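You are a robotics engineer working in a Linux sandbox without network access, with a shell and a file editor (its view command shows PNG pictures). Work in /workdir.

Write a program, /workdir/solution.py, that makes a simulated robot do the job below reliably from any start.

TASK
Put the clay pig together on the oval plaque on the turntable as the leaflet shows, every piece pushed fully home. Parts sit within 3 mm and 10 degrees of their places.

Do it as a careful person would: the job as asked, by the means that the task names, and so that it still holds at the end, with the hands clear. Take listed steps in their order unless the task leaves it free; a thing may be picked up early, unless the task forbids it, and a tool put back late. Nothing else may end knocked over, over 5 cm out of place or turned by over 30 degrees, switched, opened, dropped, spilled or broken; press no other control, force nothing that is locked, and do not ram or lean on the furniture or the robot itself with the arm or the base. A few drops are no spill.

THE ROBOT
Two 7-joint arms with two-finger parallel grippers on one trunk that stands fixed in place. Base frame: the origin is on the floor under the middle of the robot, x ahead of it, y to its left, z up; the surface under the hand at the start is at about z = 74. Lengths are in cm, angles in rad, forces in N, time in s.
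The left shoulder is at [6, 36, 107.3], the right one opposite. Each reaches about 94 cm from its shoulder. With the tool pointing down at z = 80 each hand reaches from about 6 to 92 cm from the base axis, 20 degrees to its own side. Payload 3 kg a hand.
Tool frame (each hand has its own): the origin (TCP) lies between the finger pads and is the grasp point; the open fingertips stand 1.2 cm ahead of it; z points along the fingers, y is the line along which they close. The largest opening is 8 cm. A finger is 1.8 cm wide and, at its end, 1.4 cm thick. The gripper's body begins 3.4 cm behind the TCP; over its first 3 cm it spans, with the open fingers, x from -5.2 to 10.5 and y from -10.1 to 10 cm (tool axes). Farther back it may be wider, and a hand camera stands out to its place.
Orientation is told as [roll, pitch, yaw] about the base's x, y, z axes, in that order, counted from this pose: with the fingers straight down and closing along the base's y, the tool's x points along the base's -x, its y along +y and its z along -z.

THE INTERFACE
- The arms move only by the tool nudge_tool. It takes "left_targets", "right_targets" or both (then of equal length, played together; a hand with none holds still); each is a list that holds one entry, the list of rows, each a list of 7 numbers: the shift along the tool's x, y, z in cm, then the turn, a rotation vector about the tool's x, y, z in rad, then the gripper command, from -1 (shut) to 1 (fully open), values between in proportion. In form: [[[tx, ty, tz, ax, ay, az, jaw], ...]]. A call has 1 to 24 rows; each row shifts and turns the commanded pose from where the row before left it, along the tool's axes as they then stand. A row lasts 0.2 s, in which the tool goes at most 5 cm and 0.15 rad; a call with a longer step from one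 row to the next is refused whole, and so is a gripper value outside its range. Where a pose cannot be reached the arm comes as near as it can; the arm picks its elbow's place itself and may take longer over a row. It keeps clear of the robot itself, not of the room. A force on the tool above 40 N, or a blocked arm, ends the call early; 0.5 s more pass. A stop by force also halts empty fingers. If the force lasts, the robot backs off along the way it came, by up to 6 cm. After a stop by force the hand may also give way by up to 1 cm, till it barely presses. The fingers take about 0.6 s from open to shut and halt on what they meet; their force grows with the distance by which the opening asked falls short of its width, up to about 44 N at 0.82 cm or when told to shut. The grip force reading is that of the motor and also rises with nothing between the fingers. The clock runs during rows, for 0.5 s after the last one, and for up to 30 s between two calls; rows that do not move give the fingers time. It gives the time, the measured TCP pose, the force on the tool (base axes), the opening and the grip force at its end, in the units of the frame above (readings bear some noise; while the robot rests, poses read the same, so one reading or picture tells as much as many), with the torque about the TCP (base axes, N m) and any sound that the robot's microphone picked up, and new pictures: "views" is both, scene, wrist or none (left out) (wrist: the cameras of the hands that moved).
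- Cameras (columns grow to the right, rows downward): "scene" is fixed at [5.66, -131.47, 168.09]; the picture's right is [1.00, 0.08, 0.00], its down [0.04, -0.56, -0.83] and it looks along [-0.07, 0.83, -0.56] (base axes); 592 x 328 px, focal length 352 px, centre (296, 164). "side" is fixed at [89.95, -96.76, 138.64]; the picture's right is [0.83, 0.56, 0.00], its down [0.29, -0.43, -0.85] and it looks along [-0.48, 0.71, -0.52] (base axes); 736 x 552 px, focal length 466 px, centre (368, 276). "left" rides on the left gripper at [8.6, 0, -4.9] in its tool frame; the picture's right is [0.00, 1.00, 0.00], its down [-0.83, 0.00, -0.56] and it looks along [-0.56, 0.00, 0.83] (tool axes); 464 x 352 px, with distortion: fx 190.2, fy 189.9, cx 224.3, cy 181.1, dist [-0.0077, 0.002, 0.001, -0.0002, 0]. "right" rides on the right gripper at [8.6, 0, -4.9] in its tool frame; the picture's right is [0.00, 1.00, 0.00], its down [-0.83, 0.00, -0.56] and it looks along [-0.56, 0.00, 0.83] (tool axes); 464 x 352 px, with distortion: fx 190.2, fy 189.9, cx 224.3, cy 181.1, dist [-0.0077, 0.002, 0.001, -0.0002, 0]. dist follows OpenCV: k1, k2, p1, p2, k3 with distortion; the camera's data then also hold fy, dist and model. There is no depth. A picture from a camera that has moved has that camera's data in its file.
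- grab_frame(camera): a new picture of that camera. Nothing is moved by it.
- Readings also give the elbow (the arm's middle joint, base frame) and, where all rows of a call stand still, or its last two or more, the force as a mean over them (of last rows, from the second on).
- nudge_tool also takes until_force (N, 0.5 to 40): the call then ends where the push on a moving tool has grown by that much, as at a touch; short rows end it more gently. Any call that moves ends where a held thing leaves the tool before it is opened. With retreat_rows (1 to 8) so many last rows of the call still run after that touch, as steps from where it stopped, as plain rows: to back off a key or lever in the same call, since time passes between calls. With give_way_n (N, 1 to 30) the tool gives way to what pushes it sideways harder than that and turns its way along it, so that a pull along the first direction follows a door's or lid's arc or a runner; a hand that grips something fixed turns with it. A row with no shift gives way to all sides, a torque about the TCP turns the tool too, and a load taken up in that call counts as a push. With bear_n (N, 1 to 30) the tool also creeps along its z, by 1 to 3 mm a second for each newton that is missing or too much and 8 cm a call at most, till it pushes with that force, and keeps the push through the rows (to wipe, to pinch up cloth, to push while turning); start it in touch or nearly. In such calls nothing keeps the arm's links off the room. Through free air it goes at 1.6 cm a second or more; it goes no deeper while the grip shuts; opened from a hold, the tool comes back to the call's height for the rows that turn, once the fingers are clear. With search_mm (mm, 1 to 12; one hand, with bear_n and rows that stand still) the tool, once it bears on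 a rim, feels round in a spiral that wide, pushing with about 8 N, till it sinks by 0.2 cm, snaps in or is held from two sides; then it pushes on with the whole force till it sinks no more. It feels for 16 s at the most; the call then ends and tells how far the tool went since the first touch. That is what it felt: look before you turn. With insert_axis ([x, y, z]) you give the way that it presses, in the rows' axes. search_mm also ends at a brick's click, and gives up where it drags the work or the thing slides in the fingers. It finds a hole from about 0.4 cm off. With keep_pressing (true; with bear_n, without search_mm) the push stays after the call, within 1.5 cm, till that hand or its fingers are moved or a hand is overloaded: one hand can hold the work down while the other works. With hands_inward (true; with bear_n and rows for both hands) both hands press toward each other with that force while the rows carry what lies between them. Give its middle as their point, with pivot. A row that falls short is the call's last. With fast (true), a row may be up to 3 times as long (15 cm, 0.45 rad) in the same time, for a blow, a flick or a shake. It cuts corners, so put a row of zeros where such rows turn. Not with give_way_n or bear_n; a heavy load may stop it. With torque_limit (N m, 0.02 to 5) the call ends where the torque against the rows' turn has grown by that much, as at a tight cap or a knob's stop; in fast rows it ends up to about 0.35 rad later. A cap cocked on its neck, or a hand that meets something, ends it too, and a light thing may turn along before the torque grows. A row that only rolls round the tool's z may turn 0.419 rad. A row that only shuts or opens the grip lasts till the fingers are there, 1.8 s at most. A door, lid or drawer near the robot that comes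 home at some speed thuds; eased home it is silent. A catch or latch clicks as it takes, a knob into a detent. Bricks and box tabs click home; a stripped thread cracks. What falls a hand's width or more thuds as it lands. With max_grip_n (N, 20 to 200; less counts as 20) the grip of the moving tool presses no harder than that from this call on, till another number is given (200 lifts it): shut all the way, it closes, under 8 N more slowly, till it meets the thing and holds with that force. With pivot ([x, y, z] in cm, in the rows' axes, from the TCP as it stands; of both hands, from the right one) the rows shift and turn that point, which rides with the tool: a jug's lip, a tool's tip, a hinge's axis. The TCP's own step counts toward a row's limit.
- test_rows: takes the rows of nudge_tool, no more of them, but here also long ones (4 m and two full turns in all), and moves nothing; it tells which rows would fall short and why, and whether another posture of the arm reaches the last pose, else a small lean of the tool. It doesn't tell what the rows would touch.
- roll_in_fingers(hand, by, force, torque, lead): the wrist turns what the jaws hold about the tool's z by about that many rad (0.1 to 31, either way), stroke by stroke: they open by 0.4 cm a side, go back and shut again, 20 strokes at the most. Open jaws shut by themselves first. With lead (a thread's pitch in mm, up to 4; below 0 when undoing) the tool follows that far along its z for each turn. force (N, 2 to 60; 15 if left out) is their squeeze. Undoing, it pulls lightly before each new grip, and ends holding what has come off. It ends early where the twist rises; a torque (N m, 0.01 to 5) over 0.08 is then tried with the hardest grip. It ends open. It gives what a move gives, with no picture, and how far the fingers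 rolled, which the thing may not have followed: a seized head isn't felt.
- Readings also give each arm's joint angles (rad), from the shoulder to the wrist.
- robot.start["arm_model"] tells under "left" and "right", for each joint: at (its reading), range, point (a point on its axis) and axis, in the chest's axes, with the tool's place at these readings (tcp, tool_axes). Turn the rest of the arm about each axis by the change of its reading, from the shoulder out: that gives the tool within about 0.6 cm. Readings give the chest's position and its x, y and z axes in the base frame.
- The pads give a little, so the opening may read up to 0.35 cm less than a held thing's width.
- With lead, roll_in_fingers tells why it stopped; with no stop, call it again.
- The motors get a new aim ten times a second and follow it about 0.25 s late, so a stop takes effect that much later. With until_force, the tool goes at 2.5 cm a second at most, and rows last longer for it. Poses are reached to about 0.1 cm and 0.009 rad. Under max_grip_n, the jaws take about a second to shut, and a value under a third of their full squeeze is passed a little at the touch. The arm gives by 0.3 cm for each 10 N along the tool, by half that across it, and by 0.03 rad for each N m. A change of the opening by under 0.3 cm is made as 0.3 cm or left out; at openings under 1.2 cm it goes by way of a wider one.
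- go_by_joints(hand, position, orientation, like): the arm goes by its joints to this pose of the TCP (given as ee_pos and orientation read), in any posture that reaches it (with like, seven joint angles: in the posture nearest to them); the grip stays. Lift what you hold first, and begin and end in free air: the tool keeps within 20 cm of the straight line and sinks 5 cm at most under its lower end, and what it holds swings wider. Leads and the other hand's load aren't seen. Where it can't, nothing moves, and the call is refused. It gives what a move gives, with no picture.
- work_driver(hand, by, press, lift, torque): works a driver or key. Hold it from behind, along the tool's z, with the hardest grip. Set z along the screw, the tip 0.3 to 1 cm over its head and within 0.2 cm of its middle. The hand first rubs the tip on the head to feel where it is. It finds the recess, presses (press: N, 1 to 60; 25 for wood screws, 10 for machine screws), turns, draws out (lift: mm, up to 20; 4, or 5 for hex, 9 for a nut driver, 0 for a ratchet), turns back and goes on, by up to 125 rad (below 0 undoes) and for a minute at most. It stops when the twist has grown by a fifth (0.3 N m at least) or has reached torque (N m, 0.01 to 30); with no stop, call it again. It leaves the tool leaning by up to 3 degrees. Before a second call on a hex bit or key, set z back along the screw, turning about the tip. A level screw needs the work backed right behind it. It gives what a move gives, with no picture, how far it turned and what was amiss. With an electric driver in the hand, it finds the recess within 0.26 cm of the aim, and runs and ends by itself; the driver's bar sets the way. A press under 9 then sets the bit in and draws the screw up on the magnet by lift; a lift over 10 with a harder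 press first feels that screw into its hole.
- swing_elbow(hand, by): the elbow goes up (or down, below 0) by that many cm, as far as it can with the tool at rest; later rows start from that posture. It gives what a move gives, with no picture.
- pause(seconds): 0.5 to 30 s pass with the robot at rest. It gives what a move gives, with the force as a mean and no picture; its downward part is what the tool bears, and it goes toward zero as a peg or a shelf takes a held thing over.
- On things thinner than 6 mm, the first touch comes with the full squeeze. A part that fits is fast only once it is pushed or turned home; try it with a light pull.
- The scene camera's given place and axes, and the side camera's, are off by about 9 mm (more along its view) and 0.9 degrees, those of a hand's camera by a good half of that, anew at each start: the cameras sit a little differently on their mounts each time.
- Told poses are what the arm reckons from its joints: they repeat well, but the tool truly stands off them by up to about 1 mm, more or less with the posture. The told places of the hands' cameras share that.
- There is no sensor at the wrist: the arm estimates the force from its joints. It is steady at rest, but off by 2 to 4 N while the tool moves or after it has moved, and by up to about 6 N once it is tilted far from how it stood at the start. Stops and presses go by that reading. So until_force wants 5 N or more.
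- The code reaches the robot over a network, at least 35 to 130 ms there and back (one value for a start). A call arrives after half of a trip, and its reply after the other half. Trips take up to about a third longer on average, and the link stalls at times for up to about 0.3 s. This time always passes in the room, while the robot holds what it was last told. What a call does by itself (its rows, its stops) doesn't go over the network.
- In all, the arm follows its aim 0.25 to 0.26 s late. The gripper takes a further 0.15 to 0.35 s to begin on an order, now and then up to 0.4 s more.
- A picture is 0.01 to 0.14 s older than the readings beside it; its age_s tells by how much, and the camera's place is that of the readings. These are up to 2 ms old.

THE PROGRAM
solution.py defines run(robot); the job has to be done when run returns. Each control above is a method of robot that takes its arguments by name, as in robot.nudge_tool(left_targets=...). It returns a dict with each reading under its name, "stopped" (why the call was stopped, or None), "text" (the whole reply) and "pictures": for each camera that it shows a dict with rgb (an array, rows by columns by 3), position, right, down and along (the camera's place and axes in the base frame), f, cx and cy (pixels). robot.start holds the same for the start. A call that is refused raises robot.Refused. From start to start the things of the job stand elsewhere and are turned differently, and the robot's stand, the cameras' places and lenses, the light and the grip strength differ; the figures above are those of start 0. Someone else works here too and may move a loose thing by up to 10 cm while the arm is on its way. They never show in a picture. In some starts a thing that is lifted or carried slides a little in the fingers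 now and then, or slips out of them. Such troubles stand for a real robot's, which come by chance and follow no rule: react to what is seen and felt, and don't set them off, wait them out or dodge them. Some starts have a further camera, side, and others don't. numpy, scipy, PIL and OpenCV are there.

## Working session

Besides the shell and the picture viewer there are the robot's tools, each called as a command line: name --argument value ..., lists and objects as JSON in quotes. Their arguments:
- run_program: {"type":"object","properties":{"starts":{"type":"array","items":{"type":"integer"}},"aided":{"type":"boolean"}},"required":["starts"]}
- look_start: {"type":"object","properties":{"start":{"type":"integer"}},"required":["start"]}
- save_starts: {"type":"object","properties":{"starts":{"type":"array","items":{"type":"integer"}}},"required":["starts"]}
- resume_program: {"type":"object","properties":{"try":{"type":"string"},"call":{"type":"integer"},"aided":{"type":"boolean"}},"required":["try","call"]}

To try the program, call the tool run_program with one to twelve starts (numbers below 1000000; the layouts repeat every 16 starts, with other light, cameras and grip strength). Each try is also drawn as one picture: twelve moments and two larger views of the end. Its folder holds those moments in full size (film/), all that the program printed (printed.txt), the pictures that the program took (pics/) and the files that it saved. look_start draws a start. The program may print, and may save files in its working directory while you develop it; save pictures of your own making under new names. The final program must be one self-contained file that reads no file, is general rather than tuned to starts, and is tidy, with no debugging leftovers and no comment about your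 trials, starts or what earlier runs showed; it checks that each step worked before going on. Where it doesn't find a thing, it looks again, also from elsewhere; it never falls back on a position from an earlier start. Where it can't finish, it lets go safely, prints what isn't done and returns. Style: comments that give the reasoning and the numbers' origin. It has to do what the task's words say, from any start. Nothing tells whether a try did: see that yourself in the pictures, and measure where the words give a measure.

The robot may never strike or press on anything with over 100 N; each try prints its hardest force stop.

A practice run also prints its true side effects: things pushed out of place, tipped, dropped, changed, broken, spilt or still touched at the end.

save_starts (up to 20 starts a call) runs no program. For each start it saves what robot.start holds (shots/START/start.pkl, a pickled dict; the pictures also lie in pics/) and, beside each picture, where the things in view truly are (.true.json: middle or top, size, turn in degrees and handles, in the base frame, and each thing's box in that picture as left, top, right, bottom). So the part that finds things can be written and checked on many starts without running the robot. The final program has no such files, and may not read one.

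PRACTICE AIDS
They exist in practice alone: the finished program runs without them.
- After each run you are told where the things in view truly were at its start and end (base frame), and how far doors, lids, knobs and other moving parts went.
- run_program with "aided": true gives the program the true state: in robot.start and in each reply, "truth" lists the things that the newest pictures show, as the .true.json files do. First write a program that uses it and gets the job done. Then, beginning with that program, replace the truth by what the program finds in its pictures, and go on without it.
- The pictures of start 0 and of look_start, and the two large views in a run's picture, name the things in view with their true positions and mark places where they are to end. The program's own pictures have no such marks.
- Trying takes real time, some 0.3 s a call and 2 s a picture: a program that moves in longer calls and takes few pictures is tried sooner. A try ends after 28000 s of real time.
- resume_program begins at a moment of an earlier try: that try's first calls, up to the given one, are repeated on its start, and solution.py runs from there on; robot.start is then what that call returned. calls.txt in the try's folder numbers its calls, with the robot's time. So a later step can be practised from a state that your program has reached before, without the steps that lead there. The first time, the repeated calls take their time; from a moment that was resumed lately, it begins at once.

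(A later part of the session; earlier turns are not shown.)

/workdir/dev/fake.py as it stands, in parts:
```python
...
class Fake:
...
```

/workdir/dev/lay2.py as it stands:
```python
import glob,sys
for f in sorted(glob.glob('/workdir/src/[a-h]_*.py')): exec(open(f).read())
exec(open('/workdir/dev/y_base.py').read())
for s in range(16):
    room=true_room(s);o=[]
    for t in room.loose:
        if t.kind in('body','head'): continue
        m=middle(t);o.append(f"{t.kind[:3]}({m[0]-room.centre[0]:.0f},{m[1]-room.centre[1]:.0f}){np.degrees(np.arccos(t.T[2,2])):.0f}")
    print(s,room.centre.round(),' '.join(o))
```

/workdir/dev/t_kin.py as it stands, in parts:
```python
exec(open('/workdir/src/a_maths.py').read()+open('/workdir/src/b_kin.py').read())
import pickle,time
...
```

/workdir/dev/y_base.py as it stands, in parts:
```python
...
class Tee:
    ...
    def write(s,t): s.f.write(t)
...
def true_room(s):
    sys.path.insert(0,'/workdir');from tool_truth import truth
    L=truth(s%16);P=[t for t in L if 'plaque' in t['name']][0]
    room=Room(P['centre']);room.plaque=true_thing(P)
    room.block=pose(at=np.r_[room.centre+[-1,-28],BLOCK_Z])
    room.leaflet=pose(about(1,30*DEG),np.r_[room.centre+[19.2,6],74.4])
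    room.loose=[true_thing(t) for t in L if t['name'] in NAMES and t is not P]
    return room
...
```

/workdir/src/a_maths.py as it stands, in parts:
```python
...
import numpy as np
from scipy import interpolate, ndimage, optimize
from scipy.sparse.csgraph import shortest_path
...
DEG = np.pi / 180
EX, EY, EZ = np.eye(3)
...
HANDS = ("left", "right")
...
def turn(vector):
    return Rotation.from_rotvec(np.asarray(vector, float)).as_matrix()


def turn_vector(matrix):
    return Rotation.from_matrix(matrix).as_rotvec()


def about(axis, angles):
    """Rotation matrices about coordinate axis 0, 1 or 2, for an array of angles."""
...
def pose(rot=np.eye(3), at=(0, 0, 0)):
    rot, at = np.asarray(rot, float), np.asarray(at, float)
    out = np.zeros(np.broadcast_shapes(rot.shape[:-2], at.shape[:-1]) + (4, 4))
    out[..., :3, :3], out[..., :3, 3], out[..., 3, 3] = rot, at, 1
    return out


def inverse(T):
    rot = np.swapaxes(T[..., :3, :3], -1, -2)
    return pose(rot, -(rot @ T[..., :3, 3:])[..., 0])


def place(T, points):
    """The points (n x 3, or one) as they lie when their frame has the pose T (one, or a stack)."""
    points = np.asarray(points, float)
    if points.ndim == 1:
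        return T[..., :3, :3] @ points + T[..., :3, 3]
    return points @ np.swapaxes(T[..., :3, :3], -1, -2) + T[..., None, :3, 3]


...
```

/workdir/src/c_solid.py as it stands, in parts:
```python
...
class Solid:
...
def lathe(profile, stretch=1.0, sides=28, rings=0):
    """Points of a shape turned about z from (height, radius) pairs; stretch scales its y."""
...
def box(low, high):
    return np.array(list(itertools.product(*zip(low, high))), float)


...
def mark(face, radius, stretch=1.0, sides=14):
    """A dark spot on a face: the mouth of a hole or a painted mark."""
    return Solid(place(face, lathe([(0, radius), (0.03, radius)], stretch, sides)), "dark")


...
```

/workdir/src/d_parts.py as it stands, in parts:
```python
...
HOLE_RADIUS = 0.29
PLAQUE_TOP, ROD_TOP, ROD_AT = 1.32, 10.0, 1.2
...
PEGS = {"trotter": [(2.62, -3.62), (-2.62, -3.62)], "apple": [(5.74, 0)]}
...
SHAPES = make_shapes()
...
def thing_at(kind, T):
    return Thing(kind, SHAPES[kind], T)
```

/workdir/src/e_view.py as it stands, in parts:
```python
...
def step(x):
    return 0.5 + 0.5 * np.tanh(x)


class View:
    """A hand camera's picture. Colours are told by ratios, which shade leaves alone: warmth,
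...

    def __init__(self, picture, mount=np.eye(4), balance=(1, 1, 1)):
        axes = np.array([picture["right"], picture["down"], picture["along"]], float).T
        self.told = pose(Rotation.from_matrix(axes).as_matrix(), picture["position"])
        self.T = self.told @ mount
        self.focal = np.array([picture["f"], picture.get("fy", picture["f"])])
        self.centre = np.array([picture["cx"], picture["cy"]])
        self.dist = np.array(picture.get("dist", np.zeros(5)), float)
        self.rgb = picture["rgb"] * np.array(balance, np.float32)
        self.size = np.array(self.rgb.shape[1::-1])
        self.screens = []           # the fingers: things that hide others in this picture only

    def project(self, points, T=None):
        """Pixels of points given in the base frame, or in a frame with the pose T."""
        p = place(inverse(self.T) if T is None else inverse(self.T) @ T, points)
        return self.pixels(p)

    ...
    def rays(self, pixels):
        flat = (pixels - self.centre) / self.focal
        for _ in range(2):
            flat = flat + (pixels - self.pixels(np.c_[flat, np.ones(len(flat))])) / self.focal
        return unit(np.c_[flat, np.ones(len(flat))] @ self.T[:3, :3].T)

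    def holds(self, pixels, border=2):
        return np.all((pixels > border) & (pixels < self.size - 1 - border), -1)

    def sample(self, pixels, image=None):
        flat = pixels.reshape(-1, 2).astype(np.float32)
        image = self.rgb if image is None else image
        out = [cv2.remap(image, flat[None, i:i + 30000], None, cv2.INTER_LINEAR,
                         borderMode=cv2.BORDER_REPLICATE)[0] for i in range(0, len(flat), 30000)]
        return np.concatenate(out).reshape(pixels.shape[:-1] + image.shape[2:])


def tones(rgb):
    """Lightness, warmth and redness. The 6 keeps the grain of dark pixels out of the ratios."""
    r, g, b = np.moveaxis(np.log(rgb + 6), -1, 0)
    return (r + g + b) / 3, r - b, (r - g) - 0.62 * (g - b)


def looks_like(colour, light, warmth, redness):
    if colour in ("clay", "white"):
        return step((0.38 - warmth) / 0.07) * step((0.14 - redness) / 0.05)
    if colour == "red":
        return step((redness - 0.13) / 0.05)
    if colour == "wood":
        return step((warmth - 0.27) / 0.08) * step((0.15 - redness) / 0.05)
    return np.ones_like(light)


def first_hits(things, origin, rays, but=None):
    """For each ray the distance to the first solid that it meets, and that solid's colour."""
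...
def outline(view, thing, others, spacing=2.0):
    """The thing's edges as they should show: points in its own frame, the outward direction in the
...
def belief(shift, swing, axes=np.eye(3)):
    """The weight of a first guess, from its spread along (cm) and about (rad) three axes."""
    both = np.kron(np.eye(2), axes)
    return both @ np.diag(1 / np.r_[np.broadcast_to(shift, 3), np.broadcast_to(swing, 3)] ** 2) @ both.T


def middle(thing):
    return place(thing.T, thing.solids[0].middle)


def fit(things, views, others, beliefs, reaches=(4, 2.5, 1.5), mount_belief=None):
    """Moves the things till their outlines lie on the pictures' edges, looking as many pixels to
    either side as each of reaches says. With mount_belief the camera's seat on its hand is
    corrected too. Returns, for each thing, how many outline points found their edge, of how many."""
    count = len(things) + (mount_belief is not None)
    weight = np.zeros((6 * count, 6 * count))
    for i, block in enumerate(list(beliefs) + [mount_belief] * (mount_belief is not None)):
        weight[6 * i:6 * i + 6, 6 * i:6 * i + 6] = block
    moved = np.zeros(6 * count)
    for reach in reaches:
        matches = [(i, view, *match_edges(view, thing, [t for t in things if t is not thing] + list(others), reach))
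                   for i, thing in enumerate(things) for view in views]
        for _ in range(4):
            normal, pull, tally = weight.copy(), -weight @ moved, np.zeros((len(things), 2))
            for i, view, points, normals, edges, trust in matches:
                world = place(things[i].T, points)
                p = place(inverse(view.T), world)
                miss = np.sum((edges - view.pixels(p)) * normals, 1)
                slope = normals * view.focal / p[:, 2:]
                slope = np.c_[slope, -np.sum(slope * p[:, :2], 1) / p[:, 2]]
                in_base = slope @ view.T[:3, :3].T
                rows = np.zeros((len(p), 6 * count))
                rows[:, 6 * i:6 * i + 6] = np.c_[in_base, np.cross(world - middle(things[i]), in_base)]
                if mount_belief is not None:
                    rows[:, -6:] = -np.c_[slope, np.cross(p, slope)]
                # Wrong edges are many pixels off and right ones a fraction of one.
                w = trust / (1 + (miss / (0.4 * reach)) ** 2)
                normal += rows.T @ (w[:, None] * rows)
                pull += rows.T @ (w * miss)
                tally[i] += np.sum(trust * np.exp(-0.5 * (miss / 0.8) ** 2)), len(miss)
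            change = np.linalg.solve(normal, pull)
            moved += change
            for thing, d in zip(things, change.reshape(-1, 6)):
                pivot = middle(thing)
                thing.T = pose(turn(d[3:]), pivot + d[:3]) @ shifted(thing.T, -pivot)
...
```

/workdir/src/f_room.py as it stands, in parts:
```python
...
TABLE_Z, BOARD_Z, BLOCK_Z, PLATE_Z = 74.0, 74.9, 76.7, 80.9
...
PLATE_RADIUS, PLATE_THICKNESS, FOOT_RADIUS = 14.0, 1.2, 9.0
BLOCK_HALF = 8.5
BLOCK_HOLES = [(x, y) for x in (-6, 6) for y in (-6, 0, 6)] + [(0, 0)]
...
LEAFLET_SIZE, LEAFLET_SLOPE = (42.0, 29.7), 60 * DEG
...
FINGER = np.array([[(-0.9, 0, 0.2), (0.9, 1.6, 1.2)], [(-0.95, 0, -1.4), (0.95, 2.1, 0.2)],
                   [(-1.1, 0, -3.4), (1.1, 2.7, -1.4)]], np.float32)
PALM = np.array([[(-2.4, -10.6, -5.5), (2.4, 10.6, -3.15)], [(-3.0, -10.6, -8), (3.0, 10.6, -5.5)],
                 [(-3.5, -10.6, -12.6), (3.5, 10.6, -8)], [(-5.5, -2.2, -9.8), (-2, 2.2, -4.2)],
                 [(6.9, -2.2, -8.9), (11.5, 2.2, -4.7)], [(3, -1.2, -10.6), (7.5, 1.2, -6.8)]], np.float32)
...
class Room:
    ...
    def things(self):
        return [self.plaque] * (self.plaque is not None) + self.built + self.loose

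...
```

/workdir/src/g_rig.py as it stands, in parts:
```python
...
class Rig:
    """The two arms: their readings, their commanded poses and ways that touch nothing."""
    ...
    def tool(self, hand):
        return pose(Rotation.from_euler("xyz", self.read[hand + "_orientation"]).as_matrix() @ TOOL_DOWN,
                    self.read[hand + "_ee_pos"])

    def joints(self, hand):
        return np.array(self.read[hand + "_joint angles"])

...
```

View /workdir/v/a.png

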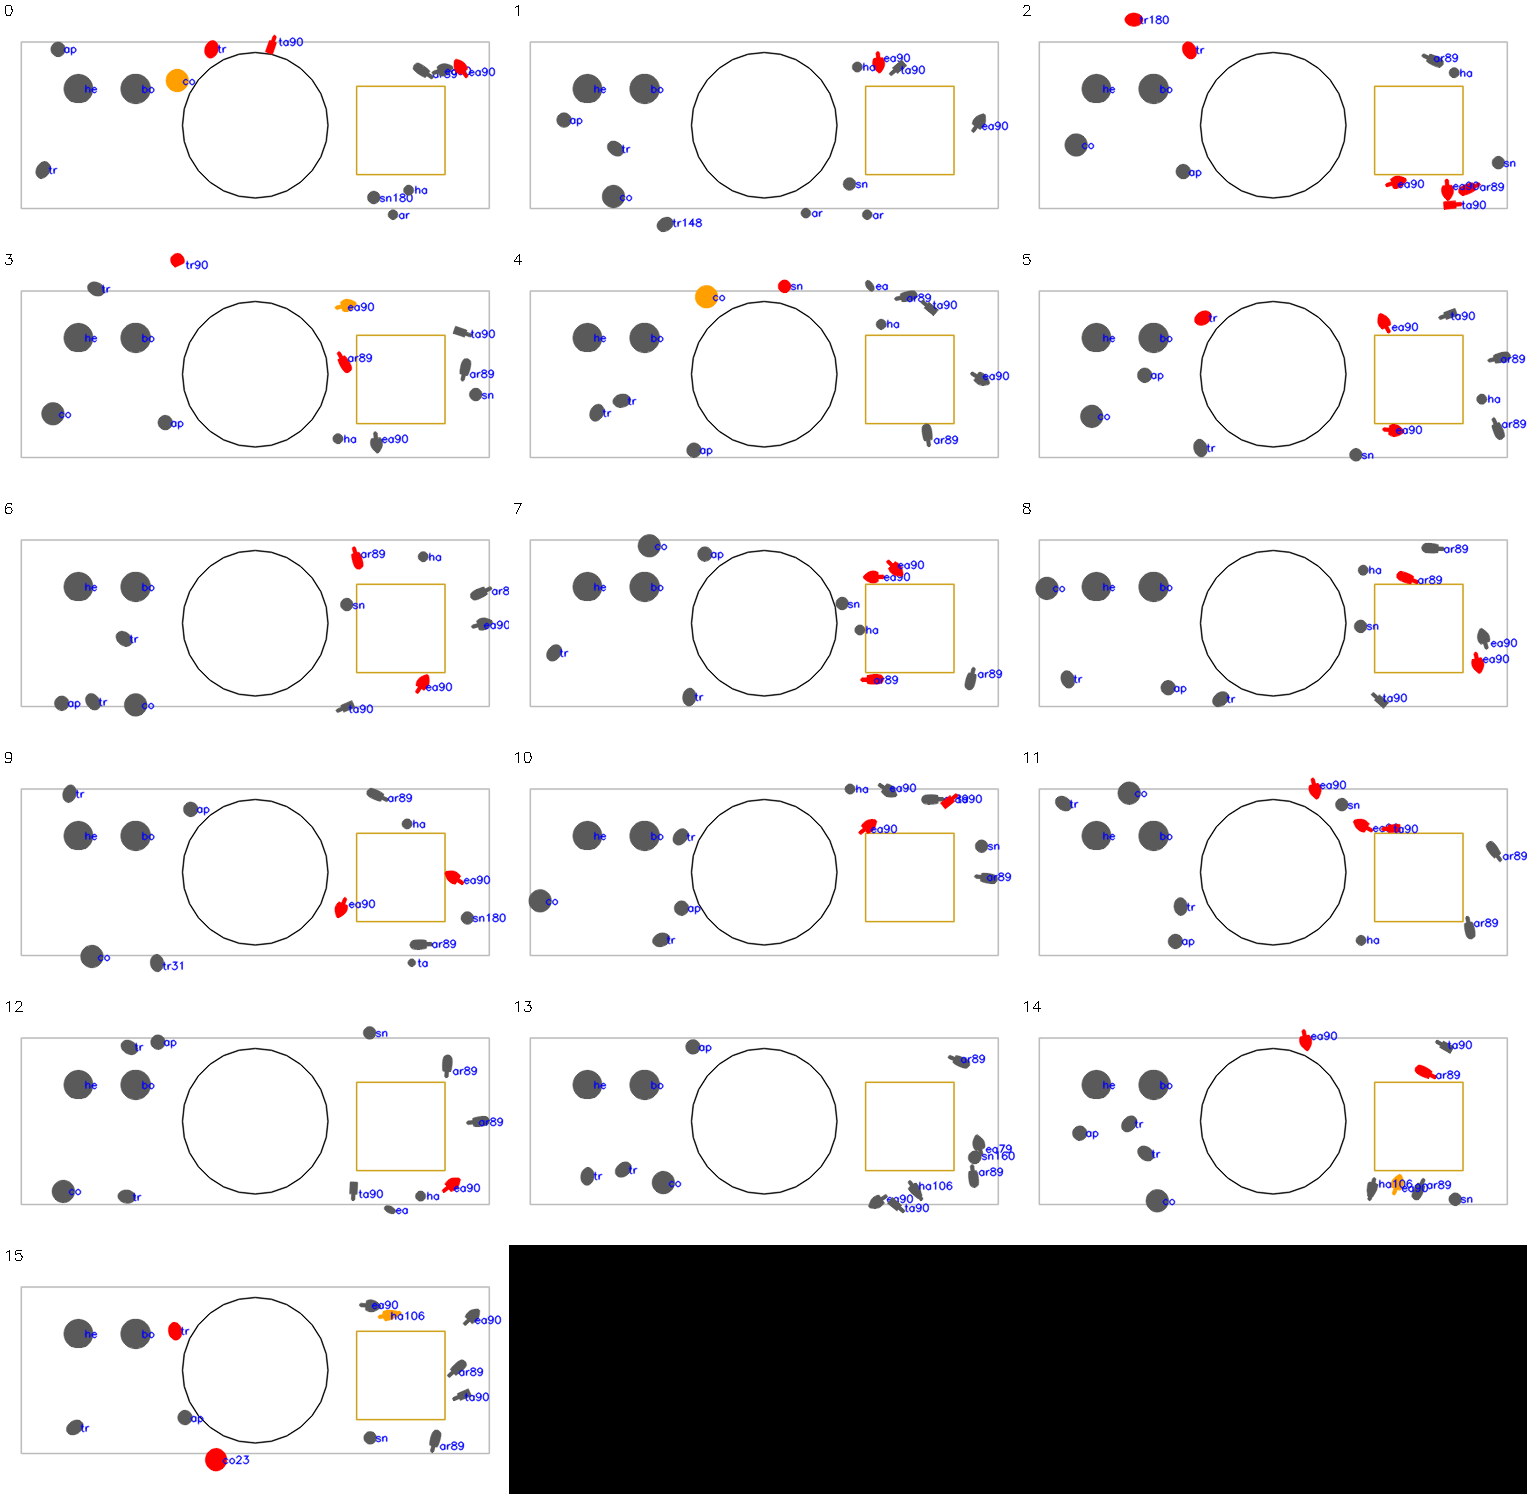

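```bash
cd /workdir; cat > dev/env.py <<'EOF'
import glob,sys
for f in sorted(glob.glob('/workdir/src/[a-w]_*.py')): exec(compile(open(f).read(),f,'exec'))
exec(open('/workdir/dev/y_base.py').read());exec(open('/workdir/dev/fake.py').read())
def sheet(ims,cols,name='/workdir/v/a.png'):
    ims=[np.clip(i,0,255).astype(np.uint8) for i in ims];ims=[i if i.ndim==3 else np.dstack([i]*3) for i in ims]
    while len(ims)%cols: ims.append(ims[0]*0)
    cv2.imwrite(name,np.vstack([np.hstack(ims[i:i+cols]) for i in range(0,len(ims),cols)])[:,:,::-1])
def overlay(view,things,half=None,X=None,n=260,extra=(),img=None):
    src=np.clip(view.rgb if img is None else img,0,255).astype(np.uint8)
    if X is None: A=np.eye(3)[:2];im=src.copy()
    else:
        c=view.project(np.array([X],float))[0];r=half*view.focal[0]/place(inverse(view.T),np.array(X,float))[2];k=n/2/r
        A=np.array([[k,0,n/2-k*c[0]],[0,k,n/2-k*c[1]]]);im=cv2.warpAffine(src,A,(n,n),flags=cv2.INTER_CUBIC)
    for t in things:
        p,nn,col=outline(view,t,[o for o in list(things)+list(extra) if o is not t])
        for u in (view.project(p,t.T)@A[:,:2].T+A[:,2]) if len(p) else []: cv2.circle(im,tuple((u*8).round().astype(int)),6,(0,255,0),-1,cv2.LINE_AA,3)
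    return im
EOF
cat > /tmp/t.py <<'EOF'
exec(open('/workdir/dev/env.py').read())
ims=[]
for s in range(16):
    rig=Rig(Fake(s));S=rig.read;o=[]
    for h in HANDS:
        v=View(S['pictures'][h]);C=inverse(rig.tool(h))@v.told
        o+=[rig.tool(h)[:3,3].round(),C[:3,3],round(np.degrees(np.arccos(C[2,2])),1),v.focal[0].round(),v.size];ims.append(cv2.resize(v.rgb,(232,176)))
    print(s,*o,list(S['pictures'])[-1],S['chest position'])
sheet(ims,8)
EOF
python3 /tmp/t.py
```

```text
0 [ 48.  29. 114.] [ 8.48  0.04 -4.93] 34.3 190.0 [464 352] [ 53. -15. 113.] [ 8.62 -0.03 -4.82] 34.3 190.0 [464 352] side [0.01, 0.01, 107.3]
1 [ 49.  25. 109.] [ 8.52 -0.08 -4.95] 34.3 190.0 [464 352] [ 52. -23. 111.] [ 8.63 -0.02 -4.8 ] 34.3 190.0 [464 352] side [0.01, 0.0, 107.31]
2 [ 60.  17. 115.] [ 8.55 -0.08 -4.92] 34.1 190.0 [464 352] [ 59. -34. 110.] [ 8.6   0.01 -4.83] 34.2 190.0 [464 352] side [-0.01, 0.01, 107.29]
3 [ 67.  13. 114.] [ 8.65 -0.09 -4.93] 34.2 190.0 [464 352] [ 48. -26. 109.] [ 8.59  0.02 -4.81] 34.3 190.0 [464 352] side [0.01, -0.01, 107.3]
4 [ 49.  22. 113.] [ 8.68  0.04 -4.92] 34.1 190.0 [464 352] [ 62. -25. 107.] [ 8.59  0.02 -4.88] 34.1 190.0 [464 352] side [-0.0, -0.01, 107.3]
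5 [ 52.  12. 106.] [ 8.66  0.04 -4.91] 34.2 190.0 [464 352] [ 55. -37. 106.] [ 8.56  0.   -4.82] 34.2 190.0 [464 352] side [-0.0, -0.03, 107.28]
6 [ 54.  25. 115.] [ 8.7   0.08 -4.93] 34.2 190.0 [464 352] [ 57. -19. 115.] [ 8.57  0.01 -4.85] 34.2 190.0 [464 352] side [0.01, 0.01, 107.31]
7 [ 48.  24. 108.] [ 8.5  -0.08 -4.95] 34.3 190.0 [464 352] [ 68. -11. 115.] [ 8.64 -0.   -4.84] 34.3 190.0 [464 352] side [0.01, -0.01, 107.3]
8 [ 60.  17. 113.] [ 8.59 -0.1  -4.91] 34.3 190.0 [464 352] [ 58. -36. 115.] [ 8.59 -0.01 -4.86] 34.2 190.0 [464 352] side [-0.01, 0.0, 107.29]
9 [ 61.  19. 107.] [ 8.53  0.08 -4.92] 34.3 190.0 [464 352] [ 53. -26. 115.] [ 8.6  -0.04 -4.87] 34.3 190.0 [464 352] side [0.0, -0.0, 107.3]
10 [ 52.  24. 106.] [ 8.63 -0.09 -4.96] 34.2 190.0 [464 352] [ 59. -27. 107.] [ 8.63  0.02 -4.85] 34.2 190.0 [464 352] side [-0.01, -0.01, 107.28]
11 [ 51.  24. 113.] [ 8.49  0.02 -4.92] 34.2 190.0 [464 352] [ 63. -23. 115.] [ 8.6  -0.03 -4.87] 34.3 190.0 [464 352] side [-0.0, -0.0, 107.29]
12 [ 50.  13. 106.] [ 8.54 -0.1  -4.92] 34.3 190.0 [464 352] [ 58. -26. 110.] [ 8.64  0.01 -4.86] 34.2 190.0 [464 352] side [0.01, 0.01, 107.29]
13 [ 59.  14. 110.] [ 8.54 -0.12 -4.92] 34.2 190.0 [464 352] [ 51. -38. 115.] [ 8.63  0.02 -4.86] 34.3 190.0 [464 352] side [-0.0, 0.0, 107.29]
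14 [ 46.  27. 108.] [ 8.73  0.01 -4.89] 34.3 190.0 [464 352] [ 57. -18. 109.] [ 8.57  0.03 -4.83] 34.1 190.0 [464 352] side [-0.0, 0.01, 107.31]
15 [ 61.  33. 113.] [ 8.7   0.02 -4.93] 34.3 190.0 [464 352] [ 59. -17. 109.] [ 8.6  -0.   -4.83] 34.2 190.0 [464 352] side [0.01, -0.0, 107.28]
```

View /workdir/v/a.png

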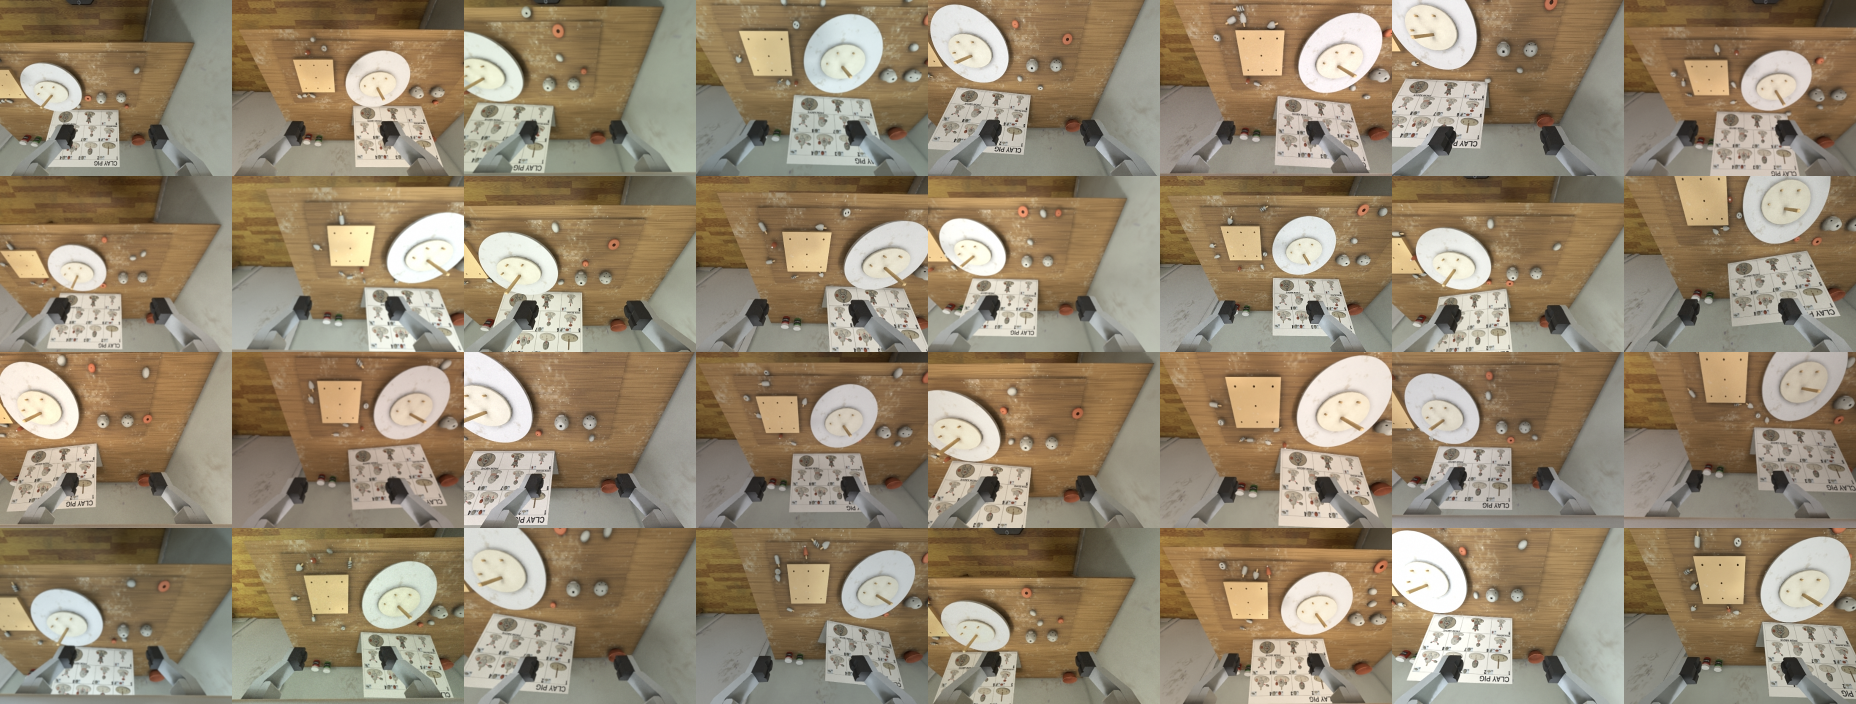

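```bash
cd /workdir; cat > /tmp/t.py <<'EOF'
exec(open('/workdir/dev/env.py').read())
np.set_printoptions(precision=3)
for r in ('013_start0','013_start4'):
  rig=Rig(Fake(0))
  for e in pickle.load(open(f'/workdir/runs/{r}/log.pkl','rb')):
    rig.read=e['read'];h=e['hand'];v=View(e['pic']);C=inverse(rig.tool(h))@v.told
    K=inverse(rig.tool(h))@rig.arms[h].tool(rig.joints(h))
    print(h,C[:3,3],np.degrees(turn_vector(C[:3,:3])),e['pic'].get('age_s'),K[:3,3],np.degrees(turn_vector(K[:3,:3])))
print(e['pic'].keys(),e['pic']['right'],e['pic']['position'],e['read'][h+'_orientation'])
EOF
python3 /tmp/t.py
```

```text
left [ 8.515  0.057 -4.981] [-26.919 -26.761  86.983] 0.04 [0.015 0.041 0.025] [ 0.018  0.078 -0.072]
left [ 8.554  0.128 -4.927] [-26.761 -26.696  87.004] 0.032 [-0.008  0.016  0.106] [0.124 0.071 0.017]
left [ 8.667  0.101 -4.921] [-26.723 -26.732  87.001] 0.024 [ 0.114  0.018 -0.015] [ 0.057 -0.011 -0.119]
left [ 8.646  0.124 -4.903] [-26.816 -26.718  86.975] 0.039 [0.005 0.026 0.04 ] [ 0.079 -0.078 -0.083]
left [ 8.513  0.125 -4.902] [-26.86  -26.787  87.072] 0.039 [0.02  0.01  0.054] [0.033 0.055 0.015]
right [ 8.575 -0.015 -4.834] [-26.804 -26.72   87.025] 0.028 [-0.062 -0.045 -0.064] [ 0.025 -0.054  0.051]
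right [ 8.586  0.004 -4.83 ] [-26.947 -26.862  87.052] 0.054 [-0.023  0.018  0.064] [-0.104 -0.017  0.038]
right [ 8.585  0.003 -4.773] [-26.867 -26.914  86.724] 0.029 [-0.019  0.012  0.005] [-0.011 -0.062  0.032]
right [ 8.577  0.011 -4.805] [-26.902 -26.905  87.009] 0.044 [ 0.033 -0.032  0.051] [-0.031  0.054  0.046]
right [ 8.594 -0.025 -4.8  ] [-26.886 -26.812  87.012] 0.035 [-0.006  0.054 -0.03 ] [ 0.007 -0.026 -0.057]
left [ 8.714  0.034 -4.888] [-26.87  -26.644  87.067] 0.091 [-0.02  -0.076  0.024] [-0.007  0.024  0.073]
left [ 8.659 -0.076 -4.94 ] [-26.591 -26.748  86.982] 0.088 [ 0.116  0.03  -0.021] [ 0.026  0.134 -0.004]
left [ 8.682  0.025 -4.906] [-26.805 -26.68   87.12 ] 0.086 [-0.059 -0.078 -0.106] [-0.032 -0.165  0.174]
right [ 8.579  0.019 -4.827] [-26.845 -26.74   87.04 ] 0.067 [ 0.001 -0.047  0.04 ] [ 0.033 -0.017  0.092]
right [ 8.602 -0.019 -4.849] [-26.93  -26.774  87.119] 0.084 [-0.089  0.03   0.003] [-0.01  0.03 -0.07]
right [ 8.566 -0.006 -4.848] [-27.026 -26.396  87.327] 0.091 [-0.028 -0.058 -0.016] [-0.063 -0.01   0.136]
dict_keys(['position', 'right', 'down', 'along', 'f', 'cx', 'cy', 'fy', 'dist', 'model', 'age_s', 'rgb']) [-0.344  0.939  0.004] [55.07 -5.99 96.95] [-0.004, 0.138, 0.353]
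```

```bash
cd /workdir; python3 - <<'EOF'
import re
s=open('src/e_view.py').read()
s=s.replace('''    def __init__(self, picture, mount=np.eye(4), balance=(1, 1, 1)):
        axes = np.array([picture["right"], picture["down"], picture["along"]], float).T
        self.told = pose(Rotation.from_matrix(axes).as_matrix(), picture["position"])
        self.T = self.told @ mount
''','''    def __init__(self, picture, hand="", mount=np.eye(4), balance=(1, 1, 1)):
        axes = np.array([picture["right"], picture["down"], picture["along"]], float).T
        self.told = pose(Rotation.from_matrix(axes).as_matrix(), picture["position"])
        self.hand, self.T = hand, self.told @ mount
''')
s=s.replace('''    def sample(self, pixels, image=None):''','''    def covered(self, things, margin=3):
        """A mask of the pixels that the things and the fingers fill, with a margin."""
        grid = np.stack(np.meshgrid(*[np.arange(1.5, n, 4) for n in self.size]), -1)
        hit = first_hits(self.screens + list(things), self.T[:3, 3], self.rays(grid.reshape(-1, 2)))[0]
        coarse = cv2.resize(np.isfinite(hit).reshape(grid.shape[:2]).astype(np.float32), tuple(self.size))
        return cv2.dilate((coarse > 0.3).astype(np.uint8), np.ones((2 * margin + 1,) * 2)) > 0

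    def sample(self, pixels, image=None):''')
s=s.replace('''def fit(things, views, others, beliefs, reaches=(4, 2.5, 1.5), mount_belief=None):''','''def fit(things, views, others, beliefs, reaches=(4, 2.5, 1.5), mount_belief=None):''')
s=s.replace('''With mount_belief the camera's seat on its hand is
    corrected too.''','''With mount_belief the cameras' seats on their hands are
    corrected too.''')
s=s.replace('''    count = len(things) + (mount_belief is not None)
    weight = np.zeros((6 * count, 6 * count))
    for i, block in enumerate(list(beliefs) + [mount_belief] * (mount_belief is not None)):
        weight[6 * i:6 * i + 6, 6 * i:6 * i + 6] = block
    moved = np.zeros(6 * count)
''','''    mounts = HANDS * (mount_belief is not None)
    weight = linalg.block_diag(*beliefs, *[mount_belief] * len(mounts))
    moved = np.zeros(len(weight))
''')
s=s.replace('''                rows = np.zeros((len(p), 6 * count))
                rows[:, 6 * i:6 * i + 6] = np.c_[in_base, np.cross(world - middle(things[i]), in_base)]
                if mount_belief is not None:
                    rows[:, -6:] = -np.c_[slope, np.cross(p, slope)]
''','''                rows = np.zeros((len(p), len(weight) // 6, 6))
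                rows[:, i] = np.c_[in_base, np.cross(world - middle(things[i]), in_base)]
                if mounts:
                    rows[:, len(things) + mounts.index(view.hand)] = -np.c_[slope, np.cross(p, slope)]
                rows = rows.reshape(len(p), len(weight))
''')
s=s.replace('''            if mount_belief is not None:
                for view in views:
                    view.T = view.T @ pose(turn(change[-3:]), change[-6:-3])
''','''            for view in views if mounts else ():
                d = change.reshape(-1, 6)[len(things) + mounts.index(view.hand)]
                view.T = view.T @ pose(turn(d[3:]), d[:3])
''')
s=s.replace('''    if colour in ("clay", "white"):''','''    if colour in ("clay", "white", "paper"):''')
open('src/e_view.py','w').write(s)
s=open('src/a_maths.py').read()
s=s.replace('import interpolate, ndimage, optimize','import interpolate, linalg, ndimage, optimize')
open('src/a_maths.py','w').write(s)
EOF
cat > src/i_scene.py <<'EOF'
# ----------------------------------------------------------------------------------------------
# Finding the furniture
# ----------------------------------------------------------------------------------------------
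WOOD_RATIOS = np.array([0.23, 0.0, -0.37])      # log of R, G and B over G on the table top
SHAPES["turntable"] = [Solid(lathe([(-PLATE_THICKNESS, PLATE_RADIUS), (0, PLATE_RADIUS)], sides=72), "white")]
SHAPES["block"] = [Solid(box((-BLOCK_HALF, -BLOCK_HALF, BOARD_Z - BLOCK_Z), (BLOCK_HALF, BLOCK_HALF, 0)), "wood")
                   ] + [mark(pose(at=(x, y, 0)), HOLE_RADIUS) for x, y in BLOCK_HOLES]
SHAPES["leaflet"] = [Solid(box((0, -LEAFLET_SIZE[0] / 2, 0), (0.1, LEAFLET_SIZE[0] / 2, LEAFLET_SIZE[1])), "paper")]
SHAPES["finger"] = [Solid(box(low - 0.15, high + 0.15), "grip") for low, high in FINGER]
SHAPES["palm"] = [Solid(box(*PALM[0]), "grip")]


def fingers_at(tool, gap):
    return [thing_at("palm", tool)] + [thing_at("finger", tool @ pose(about(2, a)) @ pose(at=gap / 2 * EY))
                                       for a in (0, np.pi)]


def grid(*axes):
    """All combinations of the values on the axes, one to a row."""
    return np.stack(np.meshgrid(*axes, indexing="ij"), -1).reshape(-1, len(axes))


def table_tones(view):
    """The colours of the wood that lies in front of the robot."""
    pixels = view.project(grid(np.arange(45, 75.0), np.arange(-50, 50.0), [TABLE_Z]))
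    rgb = view.sample(pixels[view.holds(pixels)])
    return rgb[(tones(rgb)[1] > 0.33) & (rgb[:, 0] < 245)]


def white_balance(view):
    """Gains that take the camera's colour cast away, by giving the table its known colour."""
    shades = np.log(table_tones(view) + 6)
    return np.exp(WOOD_RATIOS - np.median(shades - shades[:, 1:2], 0))


def best_pose(views, maps, poses, points, weights):
    """Of the poses, the one that lays the points with positive weights where the maps (-1 to 1, and
    0 where nothing can be told) are high and the others where they are low, and its score."""
    score = np.zeros(len(poses))
    for view, evidence in zip(views, maps):
        for i in range(0, len(poses), 2000):
            pixels = view.project(points, poses[i:i + 2000].astype(np.float32))
            score[i:i + 2000] += (view.sample(pixels, evidence) * view.holds(pixels)) @ weights
    return poses[score.argmax()], score.max() / np.abs(weights).sum()


def evidence_of(view, colour, hidden=()):
    likeness = looks_like(colour, *tones(view.rgb))
    return np.where(view.covered(hidden), 0, 2 * likeness - 1).astype(np.float32)


def level_poses(xs, ys, z, yaws=(0,)):
    x, y, yaw = grid(xs, ys, yaws).T
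    return pose(about(2, yaw), np.c_[x, y, np.full(len(x), z)])


def find_turntable(views):
    """A white disc with wood all round it."""
    rings = lathe([(0, 7), (0, PLATE_RADIUS - 1), (0, PLATE_RADIUS + 1), (0, PLATE_RADIUS + 2.5)], sides=20)
    return best_pose(views, [evidence_of(view, "white") for view in views],
                     level_poses(np.arange(35, 90, 0.7), np.arange(-35, 35, 0.7), PLATE_Z),
                     rings, np.repeat([1, 1, -1, -1], 20))


def find_leaflet(views, turntable):
    """A sheet that leans back behind the turntable, told by its lower edge and corners."""
    half, slope = LEAFLET_SIZE[0] / 2, about(1, np.pi / 2 - LEAFLET_SLOPE)
    points = [np.r_[grid([0], np.linspace(-half + 2, half - 2, 14), [d]),
                    grid([0], [d - half, half - d], np.arange(2, 14, 2))] for d in (0.8, -0.8)]
    x, y = turntable.T[:2, 3]
    poses = level_poses(x + np.arange(15, 32, 0.6), y + np.arange(-20, 25, 0.8), TABLE_Z + 0.4,
                        np.arange(-18, 19, 3) * DEG) @ pose(slope)
    return best_pose(views, [evidence_of(view, "paper", [turntable]) for view in views], poses,
                     np.concatenate(points), np.repeat([1, -1], len(points[0])))


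def find_block(views, turntable):
    """A square of wood that is lighter than the table."""
    maps = []
    for view in views:
        light, warmth, _ = tones(view.rgb)
        likeness = step((light - np.median(tones(table_tones(view))[0]) - 0.22) / 0.06) * step((warmth - 0.2) / 0.05)
        maps.append(np.where(view.covered([turntable]), 0, 2 * likeness - 1).astype(np.float32))
    ring = grid(*[np.linspace(-1, 1, 5)] * 2, [0])
    ring = ring[np.abs(ring).max(1) == 1]
    x, y = turntable.T[:2, 3]
    poses = level_poses(x + np.arange(-10, 10), y + np.r_[-40:-20, 21:41], BLOCK_Z, np.arange(-45, 45, 5) * DEG)
    return best_pose(views, maps, poses, np.r_[ring * (BLOCK_HALF - 0.9), ring * (BLOCK_HALF + 0.9)],
                     np.repeat([1, -1], len(ring)))


def find_plaque(views, turntable):
    """The plaque is nearly as white as the plate, so it is told by its wooden rod and pegs."""
    points = np.r_[grid([0], [ROD_AT], np.linspace(PLAQUE_TOP + 0.5, ROD_TOP - 0.5, 4)),
                   [(*at, PLAQUE_TOP + z) for at in PEGS["trotter"] + PEGS["apple"] for z in (0.4, 0.9)]]
    maps = [cv2.GaussianBlur(cv2.dilate(evidence_of(view, "wood"), np.ones((3, 3))), (0, 0), 1.5) for view in views]
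    x, y = turntable.T[:2, 3]
    steps = np.arange(-6, 6.1, 0.35)
    return best_pose(views, maps, level_poses(x + steps, y + steps, PLATE_Z, np.arange(0, 360, 4) * DEG),
                     points, np.ones(len(points)))
EOF
sed -i 's/\[a-h\]_/[a-w]_/' build_x dev/plan_all.py dev/lay2.py
cat > /tmp/t.py <<'EOF'
exec(open('/workdir/dev/env.py').read())
ims=[]
for s in range(16):
    rig=Rig(Fake(s));S=rig.read;V=[];t0=time.time()
    for h in HANDS:
        b=white_balance(View(S['pictures'][h]));v=View(S['pictures'][h],h,balance=b);v.screens=fingers_at(rig.tool(h),8);V.append(v)
    R=true_room(s)
    T,a=find_turntable(V);tt=thing_at('turntable',T);L,b=find_leaflet(V,tt);B,c=find_block(V,tt);P,d=find_plaque(V,tt)
    th=[tt,thing_at('leaflet',L),thing_at('block',B),thing_at('plaque',P)];t1=time.time()
    yaw=lambda T:round(np.degrees(np.arctan2(T[1,0],T[0,0])),1)
    o=[t.T[:2,3]-R.centre for t in th]
    ta=fit(th,V,[],[belief((2,2,.03),.002),belief((2,2,.1),(.01,.01,.1)),belief((2,2,.03),(.002,.002,.1)),belief((2,2,.03),(.002,.002,.1))],(6,3,1.5),belief(.35,.006))
    print(s,np.array([a,b,c,d]),*o,'|',*[f"{t.T[:2,3]-R.centre}{yaw(t.T)}" for t in th],ta[:,0]/ta[:,1],round(t1-t0,1),round(time.time()-t1,1))
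    if s in(0,2,3,7): ims+=[overlay(v,th) for v in V]
sheet(ims,4)
EOF
python3 /tmp/t.py
```

```text
0 [1.63 1.26 1.38 1.25] [0. 0.] [19.8 11.2] [ -1. -28.] [ 0.3  -0.05] | [ 0.27 -0.29]-0.0 [19.44 11.58]0.2 [ -0.58 -28.6 ]-0.1 [ 0.24 -0.25]-89.9 [0.86 0.93 0.72 0.88] 0.5 0.1
1 [1.46 1.63 1.   0.58] [0.2 0.2] [21.2  1. ] [ -1.8 -27.8] [ 0.15 -0.2 ] | [-0.03 -0.26]-0.0 [21.19  0.75]-4.0 [ -1.12 -28.39]-0.2 [-0.03 -0.26]-90.1 [0.94 0.9  0.88 0.87] 0.5 0.1
2 [1.72 1.72 1.12 0.84] [ 0.1 -0.5] [22.9 -0.5] [ -0.9 -28.5] [ 0.05 -0.55] | [-0.17 -0.07]0.0 [23.08  0.1 ]-7.4 [ -1.11 -28.18]0.3 [-0.17 -0.08]-90.0 [0.92 0.88 0.96 0.91] 0.4 0.1
3 [1.54 1.41 1.02 0.88] [-0.6 -0.5] [22.2 -6.1] [ -0.6 -28.5] [-1.   -0.55] | [-0.49 -0.34]0.0 [21.89 -6.67]-3.6 [ -1.23 -28.55]0.2 [-0.54 -0.32]-90.1 [0.96 0.84 0.76 0.89] 0.4 0.1
4 [1.6  1.28 1.87 0.53] [-0.8  0.6] [23.2  2.2] [ -1.8 -27.4] [-0.5  0.2] | [-0.31  0.15]0.0 [23.71  2.31]-0.7 [ -1.08 -27.82]0.3 [-0.31  0.2 ]-90.0 [0.94 0.95 0.66 0.75] 0.4 0.1
5 [1.32 1.1  1.29 1.54] [-0.7  0.2] [19.1  3.4] [ -0.7 -27.8] [-0.05  0.15] | [-0.69  0.27]-0.0 [18.49  3.37]-1.4 [ -1.67 -27.76]-0.0 [-0.68  0.33]-90.1 [0.86 0.94 0.77 0.89] 0.5 0.1
6 [1.6  1.48 1.11 0.41] [0.  0.1] [22.8  7.3] [  0.  -27.9] [-0.05 -1.35] | [ 0.21 -0.29]-0.0 [22.19  7.37]-0.9 [ -0.61 -28.6 ]0.2 [ 0.61 -1.16]-42.3 [0.93 0.87 0.83 0.62] 0.4 0.1
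7 [1.58 1.47 0.93 1.15] [ 0.1 -0.1] [23.5 -0.1] [ -0.9 -28.1] [-0.65 -0.15] | [-0.63 -0.03]0.0 [23.25 -0.35]9.7 [ -1.66 -28.09]0.1 [-0.55 -0.04]-90.4 [0.94 0.9  0.88 0.89] 0.5 0.1
8 [1.81 1.64 1.1  1.64] [0.8 0.2] [23.6 -2.2] [ -1.2 -27.8] [0.4  0.85] | [0.11 0.13]-0.0 [23.34 -2.66]6.5 [ -0.92 -27.9 ]0.2 [0.09 0.14]-90.0 [0.92 0.82 0.95 0.88] 0.4 0.1
9 [1.58 1.43 1.   0.77] [0.1 0.2] [23.5 -3.8] [ -0.9 -28.8] [ 0.05 -0.55] | [-0.03 -0.13]0.0 [23.36 -3.6 ]-0.0 [ -0.85 -28.36]0.4 [ 0.02 -0.21]-89.8 [0.92 0.87 0.92 0.92] 0.4 0.1
10 [1.45 1.61 1.   0.98] [ 0.1 -0.6] [22.3  3.4] [ -0.9 -27.6] [0.05 0.05] | [-0.11  0.15]0.0 [22.19  3.12]-8.0 [ -1.1  -27.96]0.2 [-0.11  0.08]-90.1 [0.91 0.88 0.98 0.89] 0.4 0.1
11 [1.53 1.36 0.95 0.71] [-0.5  0. ] [20.5  7.2] [ -0.5 -27. ] [ 0.5 -0.4] | [ 0.18 -0.09]-0.0 [20.92  7.07]-1.5 [ -0.84 -28.12]0.0 [ 0.2  -0.07]-90.0 [0.93 0.85 0.91 0.88] 0.4 0.1
12 [1.71 1.4  1.25 0.72] [-0.7  0.1] [22.1  8.9] [ -1.7 -27.9] [-0.05  0.05] | [ 0.24 -0.09]0.0 [23.46  9.22]-3.0 [ -0.48 -28.21]0.4 [ 0.23 -0.08]-89.7 [0.96 0.97 0.75 0.84] 0.4 0.1
13 [1.67 1.79 1.06 1.03] [ 0.2 -0.5] [23.6  2.7] [ -0.8 -28.5] [ 0.15 -0.2 ] | [ 0.04 -0.04]-0.0 [23.94  3.19]-13.0 [ -0.77 -28.16]0.5 [ 0.06 -0.02]-90.0 [0.93 0.82 0.94 0.87] 0.4 0.1
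14 [1.61 1.37 1.27 0.86] [0.7 0. ] [24.1 -8. ] [ -0.3 -28. ] [ 0.65 -0.75] | [0.88 0.07]-0.0 [24.6  -7.85]0.4 [ -0.08 -28.1 ]-0.2 [0.8  0.05]-89.9 [0.93 0.94 0.79 0.85] 0.4 0.1
15 [1.36 1.5  1.03 0.65] [-0.6 -0.1] [19.8 11.1] [ -0.6 -27.1] [0.05 0.2 ] | [-0.11  0.3 ]0.0 [19.46 11.98]-3.2 [ -1.13 -27.84]0.0 [-0.11  0.29]-90.1 [0.92 0.8  0.98 0.88] 0.4 0.1
```

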